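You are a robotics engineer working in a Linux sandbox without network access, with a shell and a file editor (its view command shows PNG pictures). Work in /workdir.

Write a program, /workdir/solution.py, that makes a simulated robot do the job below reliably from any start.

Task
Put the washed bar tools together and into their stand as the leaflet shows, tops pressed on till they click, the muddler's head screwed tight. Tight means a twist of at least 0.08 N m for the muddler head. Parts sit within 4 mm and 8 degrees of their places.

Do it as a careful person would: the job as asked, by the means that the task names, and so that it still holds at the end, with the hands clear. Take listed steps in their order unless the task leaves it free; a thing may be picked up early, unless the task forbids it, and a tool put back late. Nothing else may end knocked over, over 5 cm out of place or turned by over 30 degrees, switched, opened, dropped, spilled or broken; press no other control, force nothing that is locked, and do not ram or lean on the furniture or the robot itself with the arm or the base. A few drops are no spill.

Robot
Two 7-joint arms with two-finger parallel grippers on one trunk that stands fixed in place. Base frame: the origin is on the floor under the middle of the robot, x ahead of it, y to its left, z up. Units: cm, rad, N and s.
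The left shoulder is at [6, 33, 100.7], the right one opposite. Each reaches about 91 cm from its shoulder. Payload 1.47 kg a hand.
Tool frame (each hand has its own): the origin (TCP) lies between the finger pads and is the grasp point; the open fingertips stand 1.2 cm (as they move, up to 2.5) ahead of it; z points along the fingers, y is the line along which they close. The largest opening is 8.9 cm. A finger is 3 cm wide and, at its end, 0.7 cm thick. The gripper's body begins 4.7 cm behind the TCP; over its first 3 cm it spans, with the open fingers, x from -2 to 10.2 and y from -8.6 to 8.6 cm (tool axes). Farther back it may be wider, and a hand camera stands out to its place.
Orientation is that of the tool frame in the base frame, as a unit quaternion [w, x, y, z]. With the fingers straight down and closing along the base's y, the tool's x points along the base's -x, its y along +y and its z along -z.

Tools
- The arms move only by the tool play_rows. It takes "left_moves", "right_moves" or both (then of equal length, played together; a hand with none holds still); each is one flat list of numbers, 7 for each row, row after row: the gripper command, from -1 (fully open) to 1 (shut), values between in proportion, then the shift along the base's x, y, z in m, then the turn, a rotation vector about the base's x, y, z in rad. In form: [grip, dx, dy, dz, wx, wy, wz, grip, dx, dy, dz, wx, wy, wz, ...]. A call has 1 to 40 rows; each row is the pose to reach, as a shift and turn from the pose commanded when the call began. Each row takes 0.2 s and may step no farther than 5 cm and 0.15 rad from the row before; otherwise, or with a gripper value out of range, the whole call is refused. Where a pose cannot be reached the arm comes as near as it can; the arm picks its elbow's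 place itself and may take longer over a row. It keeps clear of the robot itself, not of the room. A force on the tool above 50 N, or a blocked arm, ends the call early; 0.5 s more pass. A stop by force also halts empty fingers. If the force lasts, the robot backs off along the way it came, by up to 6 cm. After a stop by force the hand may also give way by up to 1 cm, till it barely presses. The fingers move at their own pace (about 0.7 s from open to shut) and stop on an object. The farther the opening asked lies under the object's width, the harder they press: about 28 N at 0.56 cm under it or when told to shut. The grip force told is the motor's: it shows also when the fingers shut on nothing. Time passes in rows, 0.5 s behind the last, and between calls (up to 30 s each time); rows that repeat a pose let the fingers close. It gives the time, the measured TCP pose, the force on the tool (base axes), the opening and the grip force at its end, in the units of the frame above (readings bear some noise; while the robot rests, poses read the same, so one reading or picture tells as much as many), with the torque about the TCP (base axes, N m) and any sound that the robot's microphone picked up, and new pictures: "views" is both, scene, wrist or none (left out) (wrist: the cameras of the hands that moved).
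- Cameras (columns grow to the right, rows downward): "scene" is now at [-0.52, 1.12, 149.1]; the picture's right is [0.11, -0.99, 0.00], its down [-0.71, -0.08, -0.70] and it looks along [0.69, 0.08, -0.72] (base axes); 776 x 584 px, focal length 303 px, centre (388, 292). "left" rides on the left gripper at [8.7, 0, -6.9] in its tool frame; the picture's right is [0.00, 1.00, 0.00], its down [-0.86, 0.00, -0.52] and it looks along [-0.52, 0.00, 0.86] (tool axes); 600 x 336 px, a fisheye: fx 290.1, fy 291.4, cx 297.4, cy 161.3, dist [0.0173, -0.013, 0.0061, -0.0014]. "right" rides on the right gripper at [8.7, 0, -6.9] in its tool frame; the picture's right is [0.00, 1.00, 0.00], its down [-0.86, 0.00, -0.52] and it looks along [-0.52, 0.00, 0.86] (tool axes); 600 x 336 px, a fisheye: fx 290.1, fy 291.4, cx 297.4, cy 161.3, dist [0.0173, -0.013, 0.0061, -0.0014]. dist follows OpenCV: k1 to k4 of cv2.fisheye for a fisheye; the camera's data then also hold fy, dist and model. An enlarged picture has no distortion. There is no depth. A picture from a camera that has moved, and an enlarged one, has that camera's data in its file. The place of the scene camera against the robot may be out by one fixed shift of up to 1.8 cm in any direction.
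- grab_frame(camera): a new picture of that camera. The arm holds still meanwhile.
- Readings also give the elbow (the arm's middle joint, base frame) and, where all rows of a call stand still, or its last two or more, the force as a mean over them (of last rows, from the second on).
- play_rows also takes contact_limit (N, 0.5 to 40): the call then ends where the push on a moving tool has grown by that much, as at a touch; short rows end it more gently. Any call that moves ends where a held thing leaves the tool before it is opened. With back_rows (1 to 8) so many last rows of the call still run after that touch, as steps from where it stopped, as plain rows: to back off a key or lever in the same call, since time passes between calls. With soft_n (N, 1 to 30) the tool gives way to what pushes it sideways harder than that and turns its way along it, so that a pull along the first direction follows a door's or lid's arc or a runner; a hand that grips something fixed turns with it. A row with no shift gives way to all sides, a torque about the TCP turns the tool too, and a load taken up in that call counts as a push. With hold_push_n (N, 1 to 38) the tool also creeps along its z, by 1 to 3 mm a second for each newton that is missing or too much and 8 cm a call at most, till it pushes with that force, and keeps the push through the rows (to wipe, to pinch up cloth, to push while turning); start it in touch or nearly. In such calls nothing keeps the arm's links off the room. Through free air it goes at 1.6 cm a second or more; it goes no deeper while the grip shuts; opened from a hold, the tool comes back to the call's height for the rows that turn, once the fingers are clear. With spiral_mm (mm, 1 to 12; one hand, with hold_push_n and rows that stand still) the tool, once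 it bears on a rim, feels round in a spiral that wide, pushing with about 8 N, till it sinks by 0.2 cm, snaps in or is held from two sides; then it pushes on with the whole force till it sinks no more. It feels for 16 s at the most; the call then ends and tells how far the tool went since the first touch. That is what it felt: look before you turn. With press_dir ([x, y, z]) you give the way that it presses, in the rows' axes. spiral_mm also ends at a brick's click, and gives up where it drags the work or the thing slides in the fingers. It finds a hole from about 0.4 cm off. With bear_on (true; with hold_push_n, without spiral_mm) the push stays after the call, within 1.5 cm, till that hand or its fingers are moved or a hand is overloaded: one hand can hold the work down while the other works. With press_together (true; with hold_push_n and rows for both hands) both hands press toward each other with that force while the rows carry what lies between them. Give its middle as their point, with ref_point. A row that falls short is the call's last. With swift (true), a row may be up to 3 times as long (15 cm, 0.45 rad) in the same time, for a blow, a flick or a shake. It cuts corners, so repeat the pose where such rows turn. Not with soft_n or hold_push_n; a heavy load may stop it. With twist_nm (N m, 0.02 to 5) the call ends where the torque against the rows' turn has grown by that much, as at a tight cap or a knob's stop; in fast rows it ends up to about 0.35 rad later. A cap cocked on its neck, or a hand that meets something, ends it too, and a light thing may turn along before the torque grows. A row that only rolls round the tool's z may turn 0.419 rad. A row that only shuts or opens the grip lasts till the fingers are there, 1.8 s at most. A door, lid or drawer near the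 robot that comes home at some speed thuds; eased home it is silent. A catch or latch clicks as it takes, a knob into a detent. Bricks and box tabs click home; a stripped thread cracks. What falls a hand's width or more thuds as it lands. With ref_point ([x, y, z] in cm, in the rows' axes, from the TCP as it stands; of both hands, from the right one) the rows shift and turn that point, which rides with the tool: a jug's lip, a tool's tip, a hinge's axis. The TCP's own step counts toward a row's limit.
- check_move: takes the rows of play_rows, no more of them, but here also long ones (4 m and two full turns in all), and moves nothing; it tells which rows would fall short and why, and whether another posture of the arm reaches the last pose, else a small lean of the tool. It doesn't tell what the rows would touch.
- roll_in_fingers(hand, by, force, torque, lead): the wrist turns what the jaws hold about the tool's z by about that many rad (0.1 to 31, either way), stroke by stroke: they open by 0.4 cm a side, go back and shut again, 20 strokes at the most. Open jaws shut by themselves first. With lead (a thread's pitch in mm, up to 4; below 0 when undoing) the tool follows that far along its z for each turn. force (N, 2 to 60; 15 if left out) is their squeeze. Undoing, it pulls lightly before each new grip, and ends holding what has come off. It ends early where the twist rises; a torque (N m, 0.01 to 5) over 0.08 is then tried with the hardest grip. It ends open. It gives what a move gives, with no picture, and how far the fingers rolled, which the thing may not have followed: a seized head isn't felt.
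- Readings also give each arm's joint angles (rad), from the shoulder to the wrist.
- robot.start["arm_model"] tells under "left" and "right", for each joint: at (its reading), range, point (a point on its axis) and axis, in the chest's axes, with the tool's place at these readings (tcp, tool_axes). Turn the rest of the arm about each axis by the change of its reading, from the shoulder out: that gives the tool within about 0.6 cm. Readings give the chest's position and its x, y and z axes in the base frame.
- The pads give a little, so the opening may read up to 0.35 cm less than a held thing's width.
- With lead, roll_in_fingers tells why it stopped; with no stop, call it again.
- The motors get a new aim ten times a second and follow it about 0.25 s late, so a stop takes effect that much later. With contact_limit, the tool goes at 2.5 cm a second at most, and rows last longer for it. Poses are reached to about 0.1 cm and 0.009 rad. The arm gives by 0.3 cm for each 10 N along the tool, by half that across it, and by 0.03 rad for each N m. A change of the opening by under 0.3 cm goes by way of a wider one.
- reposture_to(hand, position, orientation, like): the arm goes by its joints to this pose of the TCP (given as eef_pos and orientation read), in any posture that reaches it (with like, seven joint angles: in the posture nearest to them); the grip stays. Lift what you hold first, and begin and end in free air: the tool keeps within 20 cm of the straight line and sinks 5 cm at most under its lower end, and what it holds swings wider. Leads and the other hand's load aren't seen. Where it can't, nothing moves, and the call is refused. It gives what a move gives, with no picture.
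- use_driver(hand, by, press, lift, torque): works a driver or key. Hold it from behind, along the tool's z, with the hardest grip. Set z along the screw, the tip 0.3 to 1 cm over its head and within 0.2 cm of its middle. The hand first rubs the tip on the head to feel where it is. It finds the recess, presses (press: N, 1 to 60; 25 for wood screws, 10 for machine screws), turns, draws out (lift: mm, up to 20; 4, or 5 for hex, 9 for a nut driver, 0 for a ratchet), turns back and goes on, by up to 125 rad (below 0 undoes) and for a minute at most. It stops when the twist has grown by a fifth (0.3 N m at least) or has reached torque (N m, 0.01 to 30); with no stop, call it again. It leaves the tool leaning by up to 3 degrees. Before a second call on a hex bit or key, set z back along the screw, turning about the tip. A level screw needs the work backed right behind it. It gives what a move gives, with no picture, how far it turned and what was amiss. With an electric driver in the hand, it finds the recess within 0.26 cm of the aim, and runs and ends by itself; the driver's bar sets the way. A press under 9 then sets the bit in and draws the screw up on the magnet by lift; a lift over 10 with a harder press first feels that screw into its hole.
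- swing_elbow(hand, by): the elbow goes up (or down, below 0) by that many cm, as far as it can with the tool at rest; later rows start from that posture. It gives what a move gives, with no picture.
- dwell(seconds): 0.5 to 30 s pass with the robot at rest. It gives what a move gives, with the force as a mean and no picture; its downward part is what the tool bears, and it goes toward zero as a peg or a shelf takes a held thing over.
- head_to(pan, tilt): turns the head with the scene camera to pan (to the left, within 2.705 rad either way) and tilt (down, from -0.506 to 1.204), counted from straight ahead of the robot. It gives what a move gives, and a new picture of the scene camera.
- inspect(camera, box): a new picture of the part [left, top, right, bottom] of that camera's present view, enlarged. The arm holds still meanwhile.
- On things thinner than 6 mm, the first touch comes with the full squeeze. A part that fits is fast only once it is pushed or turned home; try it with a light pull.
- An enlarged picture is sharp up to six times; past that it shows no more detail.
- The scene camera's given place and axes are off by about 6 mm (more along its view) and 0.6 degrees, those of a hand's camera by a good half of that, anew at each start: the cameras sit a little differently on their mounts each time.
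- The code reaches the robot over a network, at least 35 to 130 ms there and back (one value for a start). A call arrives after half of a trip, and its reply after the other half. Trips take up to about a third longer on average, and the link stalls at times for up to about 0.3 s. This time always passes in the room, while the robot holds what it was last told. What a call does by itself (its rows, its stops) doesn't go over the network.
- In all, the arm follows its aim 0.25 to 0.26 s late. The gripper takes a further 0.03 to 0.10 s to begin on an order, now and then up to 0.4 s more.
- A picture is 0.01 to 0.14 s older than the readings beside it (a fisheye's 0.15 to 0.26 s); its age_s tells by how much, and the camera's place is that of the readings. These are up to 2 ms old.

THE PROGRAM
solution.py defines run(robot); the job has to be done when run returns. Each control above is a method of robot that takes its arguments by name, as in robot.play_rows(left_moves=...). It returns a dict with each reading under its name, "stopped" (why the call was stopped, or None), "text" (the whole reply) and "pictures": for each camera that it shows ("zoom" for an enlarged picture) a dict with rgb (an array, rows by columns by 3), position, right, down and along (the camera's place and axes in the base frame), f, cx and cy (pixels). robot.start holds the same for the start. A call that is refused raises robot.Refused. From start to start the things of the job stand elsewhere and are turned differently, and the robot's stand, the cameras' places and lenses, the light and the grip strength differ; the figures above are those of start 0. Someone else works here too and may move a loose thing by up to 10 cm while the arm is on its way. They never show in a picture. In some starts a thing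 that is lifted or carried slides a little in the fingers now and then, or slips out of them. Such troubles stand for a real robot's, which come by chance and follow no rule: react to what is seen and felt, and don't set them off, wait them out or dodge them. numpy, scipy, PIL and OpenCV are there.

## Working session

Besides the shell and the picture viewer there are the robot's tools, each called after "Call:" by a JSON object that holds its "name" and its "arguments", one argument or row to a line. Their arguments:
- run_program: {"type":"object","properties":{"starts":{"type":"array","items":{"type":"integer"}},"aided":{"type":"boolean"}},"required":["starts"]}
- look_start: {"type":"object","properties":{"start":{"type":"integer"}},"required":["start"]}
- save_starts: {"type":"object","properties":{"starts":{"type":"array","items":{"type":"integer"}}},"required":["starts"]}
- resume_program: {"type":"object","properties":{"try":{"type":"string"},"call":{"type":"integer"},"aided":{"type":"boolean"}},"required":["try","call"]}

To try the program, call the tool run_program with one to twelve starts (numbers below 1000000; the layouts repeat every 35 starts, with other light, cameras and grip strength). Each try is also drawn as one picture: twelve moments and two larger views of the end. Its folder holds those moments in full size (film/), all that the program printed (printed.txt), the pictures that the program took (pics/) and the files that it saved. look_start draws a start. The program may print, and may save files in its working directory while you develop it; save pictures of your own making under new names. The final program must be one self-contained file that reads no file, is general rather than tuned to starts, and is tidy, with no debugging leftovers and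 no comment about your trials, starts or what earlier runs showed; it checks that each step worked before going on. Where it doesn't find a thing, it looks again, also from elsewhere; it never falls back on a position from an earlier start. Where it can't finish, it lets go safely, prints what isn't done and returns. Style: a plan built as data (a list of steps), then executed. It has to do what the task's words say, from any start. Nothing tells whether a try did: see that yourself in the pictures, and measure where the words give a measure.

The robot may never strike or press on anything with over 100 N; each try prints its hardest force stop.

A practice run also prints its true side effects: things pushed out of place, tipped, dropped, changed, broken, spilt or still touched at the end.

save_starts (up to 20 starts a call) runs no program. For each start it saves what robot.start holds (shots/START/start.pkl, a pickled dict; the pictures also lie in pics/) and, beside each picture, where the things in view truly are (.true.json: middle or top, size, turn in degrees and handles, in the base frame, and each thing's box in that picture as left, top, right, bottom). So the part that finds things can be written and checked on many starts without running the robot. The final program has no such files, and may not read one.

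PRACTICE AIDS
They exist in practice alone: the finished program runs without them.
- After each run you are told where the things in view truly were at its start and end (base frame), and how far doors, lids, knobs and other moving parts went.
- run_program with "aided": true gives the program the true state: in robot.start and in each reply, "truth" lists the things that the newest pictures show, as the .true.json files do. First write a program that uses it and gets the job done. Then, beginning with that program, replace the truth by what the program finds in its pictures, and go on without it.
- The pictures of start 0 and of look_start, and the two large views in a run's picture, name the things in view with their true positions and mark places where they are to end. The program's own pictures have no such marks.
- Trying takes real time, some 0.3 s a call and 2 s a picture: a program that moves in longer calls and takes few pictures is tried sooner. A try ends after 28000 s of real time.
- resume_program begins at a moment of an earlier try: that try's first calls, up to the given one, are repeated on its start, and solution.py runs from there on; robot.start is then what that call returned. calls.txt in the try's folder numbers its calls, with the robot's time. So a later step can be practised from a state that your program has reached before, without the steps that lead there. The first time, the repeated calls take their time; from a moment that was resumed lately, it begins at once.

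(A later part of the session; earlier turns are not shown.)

View /tmp/a.png

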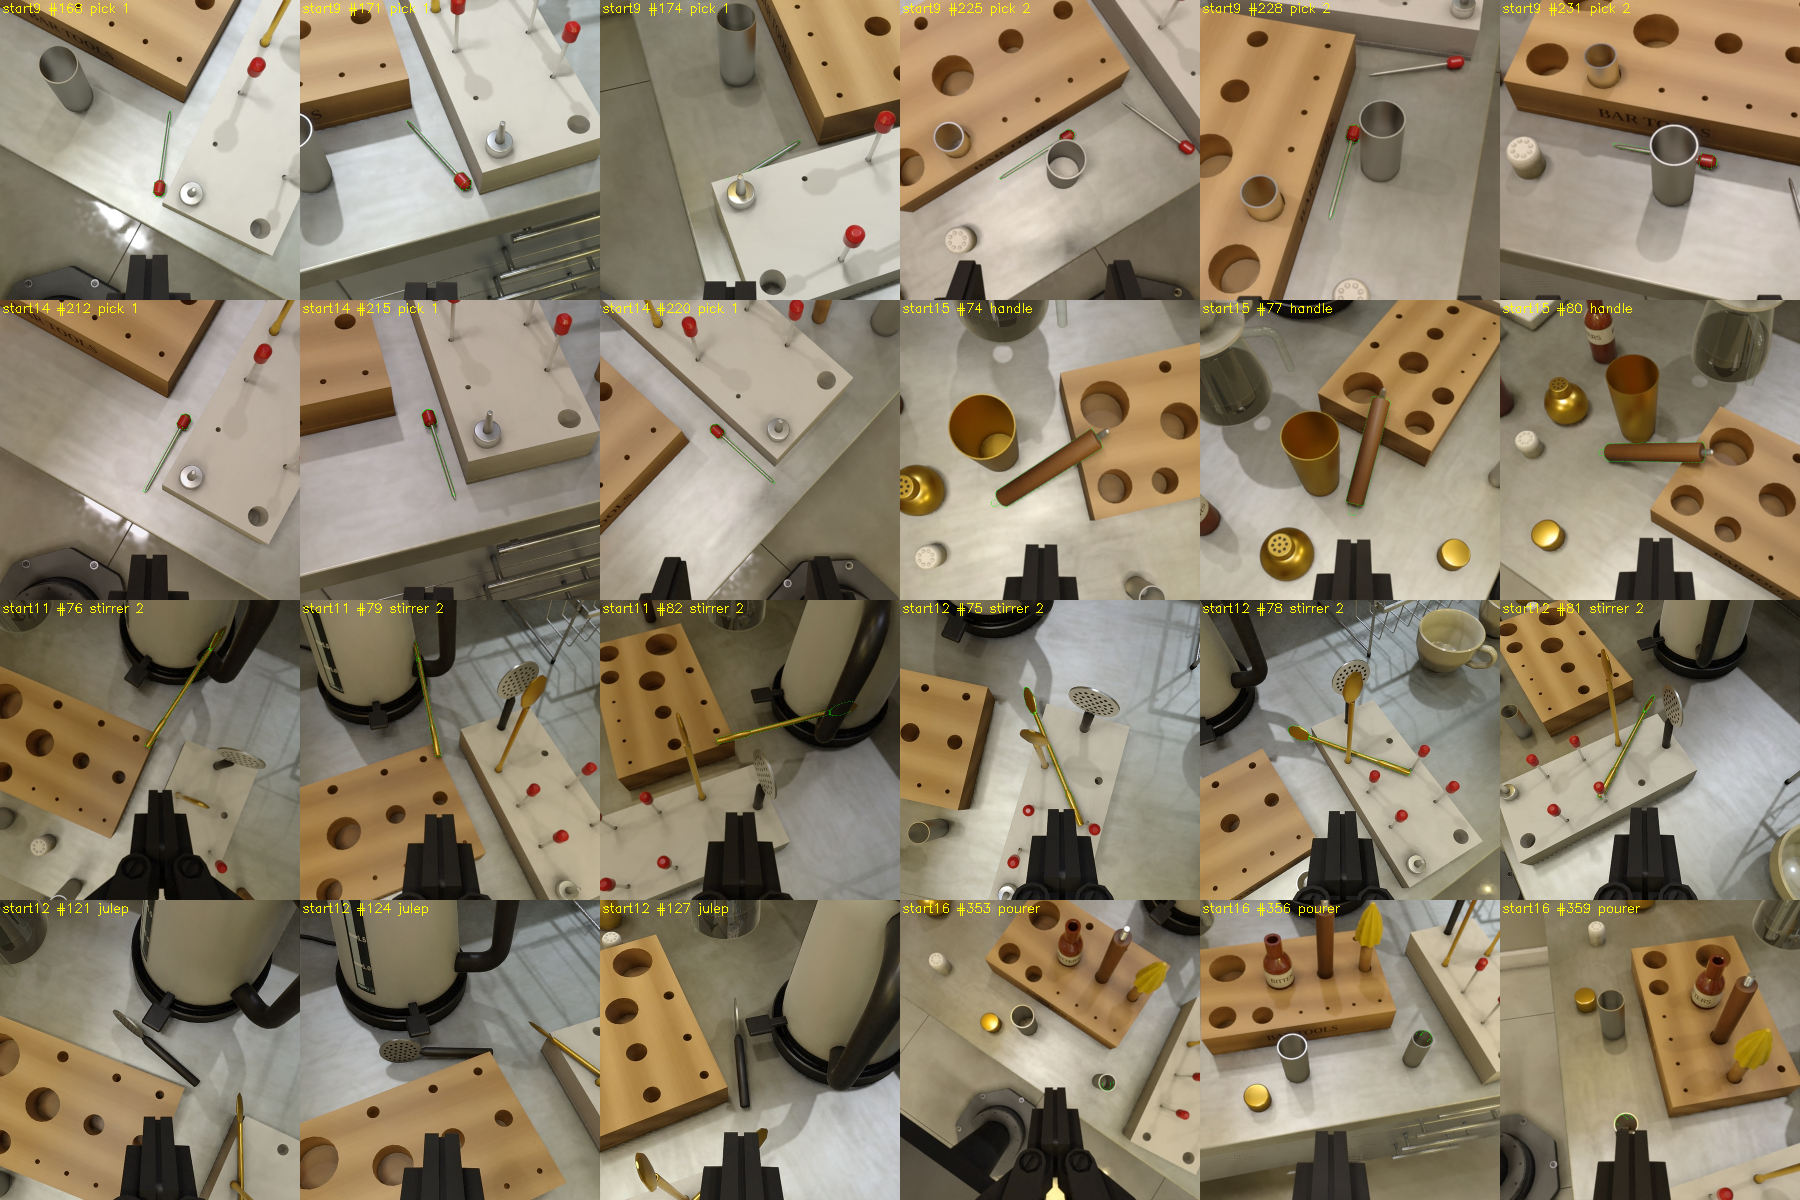

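```bash
cd /workdir/dev; ls; wc -l src/*.py; cat build.sh; cat src/p1_geometry.py src/p2_arm.py
```

```text
bak
base.py
base2.py
build.sh
cal0.pkl
cal011.pkl
cam.py
case.py
col.py
dd.py
drop.py
e1.py
e10.py
e2.py
e3.py
e4.py
e5.py
e6.py
e7.py
e8.py
e9.py
ed.py
f1.py
g1.py
g2.py
g3.py
g4.py
hook.py
inject.py
inst.py
k2.py
kin.py
lib.py
m1.py
m2.py
m3.py
prof.py
rp.py
sheet.py
src
stands.pkl
t1.py
t10.py
t2.py
t3.py
t4.py
t5.py
t6.py
t7.py
t8.py
t9.py
u1.py
u2.py
u3.py
u4.py
u5.py
u6.py
u7.py
v1.py
v2.py
v3.py
v4.py
var.py
w1.py
w2.py
w3.py
w4.py
w5.py
x1.py
x2.py
x3.py
x4.py
x5.py
x6.py
x7.py
   188 src/p1_geometry.py
   237 src/p2_arm.py
   257 src/p3_shapes.py
   391 src/p4_vision.py
   360 src/p5_world.py
   390 src/p6_planner.py
   536 src/p7_job.py
    65 src/p8_plan.py
  2424 total
#!/bin/bash
# build.sh [final | extra files...]
cd /workdir/dev
if [ "$1" = final ]; then cat src/p*.py > ../solution.py; else cat src/p*.py hook.py "$@" > ../solution.py; fi
d=bak/$(date +%d_%H%M%S); mkdir -p $d; cp -r src hook.py $d/
python3 -m py_compile ../solution.py && wc -l ../solution.py; rm -rf ../__pycache__
"""Assemble the bar tool set in its stand, in the order of the leaflet.

Lengths are in cm and angles in degrees unless a name says otherwise. Every
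part is found by fitting the edges of its known shape to the pictures.
"""
import contextlib
import functools
import itertools
from collections import namedtuple

import cv2
import numpy as np
from scipy.spatial import cKDTree
from scipy.spatial.transform import Rotation

# --------------------------------------------------------------------------
# Geometry
# --------------------------------------------------------------------------

UP = np.array([0.0, 0.0, 1.0])


class Trouble(Exception):
    """A step did not go as planned; the message says what was seen or felt."""


class Blocked(Trouble):
    """An arm did not get to where it was sent."""


class Stuck(Trouble):
    """There is no way to do a step as things stand."""


def norm(v):
    return np.sqrt(np.einsum('...i,...i', v, v))


def unit(v):
    return v / (norm(v)[..., None] + 1e-12)


def level(v):
    return np.asarray(v) * [1, 1, 0]


def turn(rotvec):
    """Rotation matrix of a rotation vector (rad)."""
    return cv2.Rodrigues(np.asarray(rotvec, float))[0]


def rotvec(matrix):
    return Rotation.from_matrix(matrix).as_rotvec()


def about_z(degrees):
    return turn([0, 0, np.radians(degrees)])


def about_y(degrees):
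    return turn([0, np.radians(degrees), 0])


def bearing(v):
    return np.degrees(np.arctan2(v[1], v[0]))


def wrapped(degrees, period=360):
    return (degrees + period / 2) % period - period / 2


def fan(step, count):
    """Angles to both sides of 0, smallest first."""
    return sorted(range(-count * step, count * step + 1, step), key=abs)


class Pose:
    """A position p and a rotation matrix R."""

    def __init__(self, p=(0, 0, 0), R=None):
        self.p = np.array(p, float)
        self.R = np.eye(3) if R is None else R

    def __matmul__(self, other):
        return Pose(self.apply(other.p), self.R @ other.R)

    def __add__(self, shift):
        return Pose(self.p + shift, self.R)

    def inverse(self):
        R = np.linalg.inv(self.R)
        return Pose(-R @ self.p, R)

    def apply(self, points):
        return np.asarray(points) @ self.R.T + self.p

    def local(self, points):
        return (np.asarray(points) - self.p) @ self.R

    def at_height(self, z):
        return Pose([self.p[0], self.p[1], z], self.R)

    def turned(self, R, centre):
        return Pose(centre + R @ (self.p - centre), R @ self.R)

    @property
    def axis(self):
        return self.R[:, 2]

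    @property
    def tilt(self):
        return np.degrees(np.arccos(np.clip(self.R[2, 2], -1, 1)))

    @property
    def yaw(self):
        return bearing(self.R[:, 1]) - 90


def spun(pose, degrees):
    return pose @ Pose(R=about_z(degrees))


def line(a, b, step, turn_step=0.13):
    """Poses from a (left out) to b, at most step cm and turn_step rad apart."""
    w = rotvec(b.R @ a.R.T)
    n = int(max(1, np.ceil(norm(b.p - a.p) / step), np.ceil(norm(w) / turn_step)))
    return [Pose(a.p + (b.p - a.p) * i / n, turn(w * i / n) @ a.R) for i in range(1, n + 1)]


def polyline(poses, step, turn_step=0.13):
    return [p for a, b in zip(poses, poses[1:]) for p in line(a, b, step, turn_step)]


def attitude(heading, pitch):
    """Tool axes: fingers leaning from straight down toward heading, camera on top."""
    return about_z(heading) @ about_y(-pitch) @ np.diag([1.0, -1.0, -1.0])


class Boxes:
    """A rigid set of boxes, each given as (centre, axes, half sizes)."""

    def __init__(self, boxes):
        self.centres, self.axes, self.halves = (np.array(x, float) for x in zip(*boxes))
        self._rows = self.axes.transpose(2, 0, 1).copy()
        self._origins, self._halves = (self._rows * self.centres).sum(2)[..., None], self.halves.T[..., None]

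    def _local(self, points):
        """The points' coordinates by axis, box and point."""
        return self._rows @ points.T - self._origins

    def distance(self, points):
        """Signed distance from each point to the nearest box."""
        d = np.abs(self._local(points)) - self._halves
        return (np.sqrt((np.maximum(d, 0) ** 2).sum(0)) + np.minimum(d.max(0), 0)).min(0)

    def hides(self, points, eye, margin=0.0):
        """Which points have a box between them and the eye; the eye's own housing does not count."""
        start, end, half = self._local(points), self._local(eye[None]), self._halves + margin
        a, b = (-half - start) / (end - start + 1e-9), (half - start) / (end - start + 1e-9)
        crossed = np.maximum(np.minimum(a, b).max(0), 0) < np.minimum(np.maximum(a, b).min(0), 1)
        return (crossed & (np.abs(end) > half + 1).any(0)).any(0)

    def bounds(self):
        return self.skin.min(0), self.skin.max(0)

    def skin(self):
        points = []
        for centre, axes, half in zip(self.centres, self.axes, self.halves):
            grid = np.stack(np.meshgrid(*[np.linspace(-h, h, int(1.5 * h) + 2) for h in half]), -1)
            grid = grid.reshape(-1, 3)
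            points.append(centre + grid[(np.abs(grid) > half - 1e-6).any(1)] @ axes.T)
        return np.vstack(points)


def box(low, high):
    low, high = np.array(low, float), np.array(high, float)
    return (low + high) / 2, np.eye(3), (high - low) / 2


def bar(a, b, half_width, half_thickness, across=(1.0, 0.0, 0.0)):
    a, b = np.array(a, float), np.array(b, float)
    along = unit(b - a)
    across = unit(across - (along @ across) * along)
    axes = np.column_stack([across, np.cross(along, across), along])
    return (a + b) / 2, axes, (half_width, half_thickness, norm(b - a) / 2)


# --------------------------------------------------------------------------
# Arms and grippers
# --------------------------------------------------------------------------

FULL_GAP = 8.9
FINGER_HALF_WIDTH = 1.5
EASY_POSTURE = np.array([0.0, -0.2, 0.0, 1.9, 0.0, 1.0, 0.0])
LEVEL_POSTURE = np.array([-0.08, 0.72, 0.66, 1.9, -2.8, 0.9, 2.6])
GAPS = (0, 1, 2.2, 4.5, 6.7, 8.9)


def fingertip(gap):
    """How far the fingertips stand ahead of the TCP."""
    return np.interp(gap, GAPS, (2.45, 2.55, 2.55, 2.45, 2.0, 1.2))


@functools.lru_cache(64)
def gripper(gap):
    """The gripper's shape in the tool frame: fingers, their links, body, camera and wrist."""
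    tip, y = fingertip(gap), gap / 2
    link_y = np.interp(gap, GAPS, (5.1, 5.6, 6.2, 7.2, 7.9, 8.6))
    link_z = np.interp(gap, GAPS, (-3.7, -3.9, -4.1, -4.6, -5.6, -6.9))
    boxes = [box([-2.3, -5.1, -8], [2.3, 5.1, -4.7]), box([-3.7, -5.1, -16], [3.7, 5.1, -8]),
             box([-5.8, -1.6, -12.2], [-3, 1.6, -8.1]), box([-3.8, -3.8, -29], [3.8, 5.5, -16]),
             box([7.4, -1.7, -10], [11.1, 1.7, -6.4]), bar([3.7, 0, -12.5], [9.2, 0, -9], 1.2, 1, (0, 1, 0))]
    for s in (1, -1):
        boxes += [bar([0, s * (y + 0.45), tip], [0, s * (y + 0.45), tip - 2], FINGER_HALF_WIDTH, 0.45),
                  bar([0, s * (y + 0.75), tip - 2], [0, s * (y + 0.75), tip - 5], FINGER_HALF_WIDTH, 0.75),
                  bar([0, s * (y + 1), tip - 4.5], [0, s * (link_y - 0.3), link_z - 0.3], 0.9, 0.6),
                  bar([0, s * (link_y - 0.6), link_z], [0, s * 4.3, -9.5], 0.9, 0.6)]
    return Boxes(boxes)


class Kinematics:
    """One arm's joints, and how they follow the tool."""

    def __init__(self, model, chest):
        self.zero = np.array(model['at'])
        self.low, self.high = np.array(model['range']).T
        self.points = chest.apply(model['point'])
        self.axes = unit(np.array(model['axis'])) @ chest.R.T
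        self.tool = chest @ Pose(model['tcp'], np.array(model['tool_axes']).T)
        self.shoulder = self.points[0]

    def forward(self, q):
        """The tool's pose, and a point on and the direction of each joint's axis."""
        R, t = np.eye(3), np.zeros(3)
        points, axes = np.empty((7, 3)), np.empty((7, 3))
        for i, (point, axis, angle) in enumerate(zip(self.points, self.axes, q - self.zero)):
            points[i], axes[i] = R @ point + t, R @ axis
            R = R @ turn(axis * angle)
            t = points[i] - R @ point
        return Pose(t, R) @ self.tool, points, axes

    def solve(self, pose, q, rounds=60):
        """The joint angles nearest to q that give the pose, or None."""
        for _ in range(rounds):
            tool, points, axes = self.forward(q)
            error = np.r_[(pose.p - tool.p) / 30, rotvec(pose.R @ tool.R.T)]
            if norm(error) < 2e-3:
                return q
            J = np.vstack([np.cross(axes, tool.p - points).T / 30, axes.T])
            dq = J.T @ np.linalg.solve(J @ J.T + 1e-3 * np.eye(6), error)
            q = np.clip(q + dq * min(1, 0.3 / np.abs(dq).max()), self.low, self.high)
        return None

    def limbs(self, q):
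        """The shape of the arm from the shoulder to the wrist."""
        tool, points, _ = self.forward(q)
        joints = [points[1], points[3], points[5], tool.apply([0, 0, -24])]
        return Boxes([bar(a, b, 5.5, 5.5, (0.1, 1, 0.1)) for a, b in zip(joints, joints[1:])])

    def easy(self, q):
        """Whether a posture keeps off the joints' stops and off full stretch."""
        return (q > self.low + 0.08).all() and (q < self.high - 0.08).all() and q[3] > 0.62

    def follow(self, q, poses):
        """The postures along a row of poses, or None where the arm cannot follow smoothly."""
        postures = []
        for pose in poses:
            new = self.solve(pose, q, 8)
            if new is None or not self.easy(new) or np.abs(new - q).max() > 0.6:
                return None
            q = new
            postures.append(q)
        return postures


class Link:
    """The connection to the robot; keeps its newest readings and what it heard."""

    def __init__(self, robot):
        self.robot = robot
        self.readings = robot.start
        self.sounds = []

    def call(self, name, **arguments):
        try:
            reply = getattr(self.robot, name)(**arguments)
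        except self.robot.Refused as refusal:
            raise Trouble(f'{name} was refused: {refusal}') from None
        if 'left_eef_pos' in reply:
            self.readings = reply
        for text in reply['text'].splitlines():
            if text.startswith('heard:'):
                self.sounds += text[6:].replace(',', ' ').split()
        return reply


class Hand:
    """One arm with its gripper, and the thing it holds (load, whose pose in the tool frame is hold)."""

    def __init__(self, link, name):
        start = link.readings
        self.link, self.name = link, name
        self.side = 1 if name == 'left' else -1
        chest = Pose(start['chest position'], np.array(start['chest axes']).T)
        self.arm = Kinematics(start['arm_model'][name], chest)
        self.aim, self.opening = self.pose, FULL_GAP
        self.load, self.hold, self.load_width = None, None, 0
        self.way_out, self.free_opening, self.origin = None, FULL_GAP, None

    def reading(self, what):
        return np.array(self.link.readings[f'{self.name}_{what}'], float)

    @property
    def pose(self):
        w, x, y, z = self.reading('orientation')
        return Pose(self.reading('eef_pos'), Rotation.from_quat([x, y, z, w]).as_matrix())

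    @property
    def gap(self):
        return round(float(self.reading('finger_gap')), 2)

    @property
    def joints(self):
        return self.reading('joint angles')

    def heading_to(self, point):
        return bearing(point - self.arm.shoulder)

    def pinch(self, pose):
        """The point of a part's axis that is nearest to the middle of the pads."""
        return pose.apply(pose.local(self.pose.apply([0, 0, 1.5]))[2] * UP)

    def take(self, thing):
        """Note that the fingers hold the thing, and have brought its axis midway between them."""
        tool, pose = self.pose, thing.pose
        closing, pinch = tool.R[:, 1], self.pinch(pose)
        pose = pose.turned(turn(np.cross(closing, pose.axis) * (closing @ pose.axis)), pinch)
        thing.pose = pose + closing * (closing @ (tool.p - pinch))
        self.load, self.hold, self.load_width = thing, tool.inverse() @ thing.pose, self.gap

    def _mind_load(self, stopped):
        thing = self.load
        if thing:
            thing.pose = self.pose @ self.hold
            if self.gap < 0.45 * self.load_width or 'left the tool' in (stopped or ''):
                self.load = None
                thing.lose(astray=True)
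                raise Trouble(f'the {thing.name} left the fingers')

    def play(self, poses, opening=None, **options):
        """Pass through the poses, one a row. Returns why it stopped, or None."""
        if opening is not None:
            self.opening = min(opening, FULL_GAP)
        stopped = None
        while poses and not stopped:
            batch, poses = poses[:40], poses[40:]
            rows = [np.r_[1 - 2 * self.opening / FULL_GAP, (pose.p - self.aim.p) / 100,
                          rotvec(pose.R @ self.aim.R.T)] for pose in batch]
            stopped = self.link.call('play_rows', **{f'{self.name}_moves': np.ravel(rows).tolist()},
                                     **options)['stopped']
            self.aim = self.pose if stopped or 'hold_push_n' in options else batch[-1]
            self._mind_load(stopped)
        return stopped

    def _arrive(self, pose, stopped=None):
        miss = norm(self.pose.p - pose.p)
        if miss > 0.6:
            self.aim = self.pose
        if stopped or miss > 2.0:
            raise Blocked(f'the {self.name} hand stopped: {stopped or "it fell short"}')

    def _touch(self, rows, force):
        stopped = self.play(rows, contact_limit=force)
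        if stopped and 'as much as was asked' not in stopped:
            raise Blocked(f'the {self.name} hand stopped: {stopped}')
        return bool(stopped)

    def move(self, *poses, opening=None):
        """Go through free air by straight lines, and check that the tool got there."""
        rows = []
        for a, b in zip([self.aim, *poses], poses):
            rows += rows[-1:] + line(a, b, 2.5 if self.load else 4.0)
        self._arrive(poses[-1], self.play(rows, opening))

    def carry(self, *poses):
        """Take the load gently along straight lines; False if it touched something, and has backed off."""
        rows = [self.aim, *polyline([self.aim, *poses], 2.0)]
        if self._touch(rows[1:], 4):
            self.move(rows[max(0, np.argmin([norm(row.p - self.pose.p) for row in rows]) - 1)])
            return False
        self._arrive(poses[-1])
        return True

    def rise(self, z):
        """Go up to a height, or as near to it as the arm gets."""
        if self.aim.p[2] < z:
            self.play(line(self.aim, self.aim.at_height(z), 4.0))
            self.aim = self.pose

    def feel(self, shift, force, step):
        """Go slowly by a shift; True if something was touched on the way."""
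        return self._touch(line(self.aim, self.aim + shift, step), force)

    def grip(self, opening):
        self.play([self.aim], opening)

    def trim(self, tip, goal, tolerance=0.05):
        """Take up the joints' play: bring tip (tool frame) to goal."""
        for _ in range(4):
            error = goal - self.pose.apply(tip)
            if norm(error * [1, 1, 0.25]) < tolerance:
                return
            self.move(self.aim + error * max(0.65, 1 - 0.1 / norm(error)))

    def swing(self, pose, posture):
        """Go to a pose by the joints, ending in the given posture."""
        x, y, z, w = Rotation.from_matrix(pose.R).as_quat()
        stopped = self.link.call('reposture_to', hand=self.name, position=pose.p.tolist(),
                                 orientation=[w, x, y, z], like=list(posture))['stopped']
        self.aim = self.pose if stopped else pose
        self._mind_load(stopped)
        if stopped:
            raise Blocked(f'the {self.name} hand stopped: {stopped}')
```

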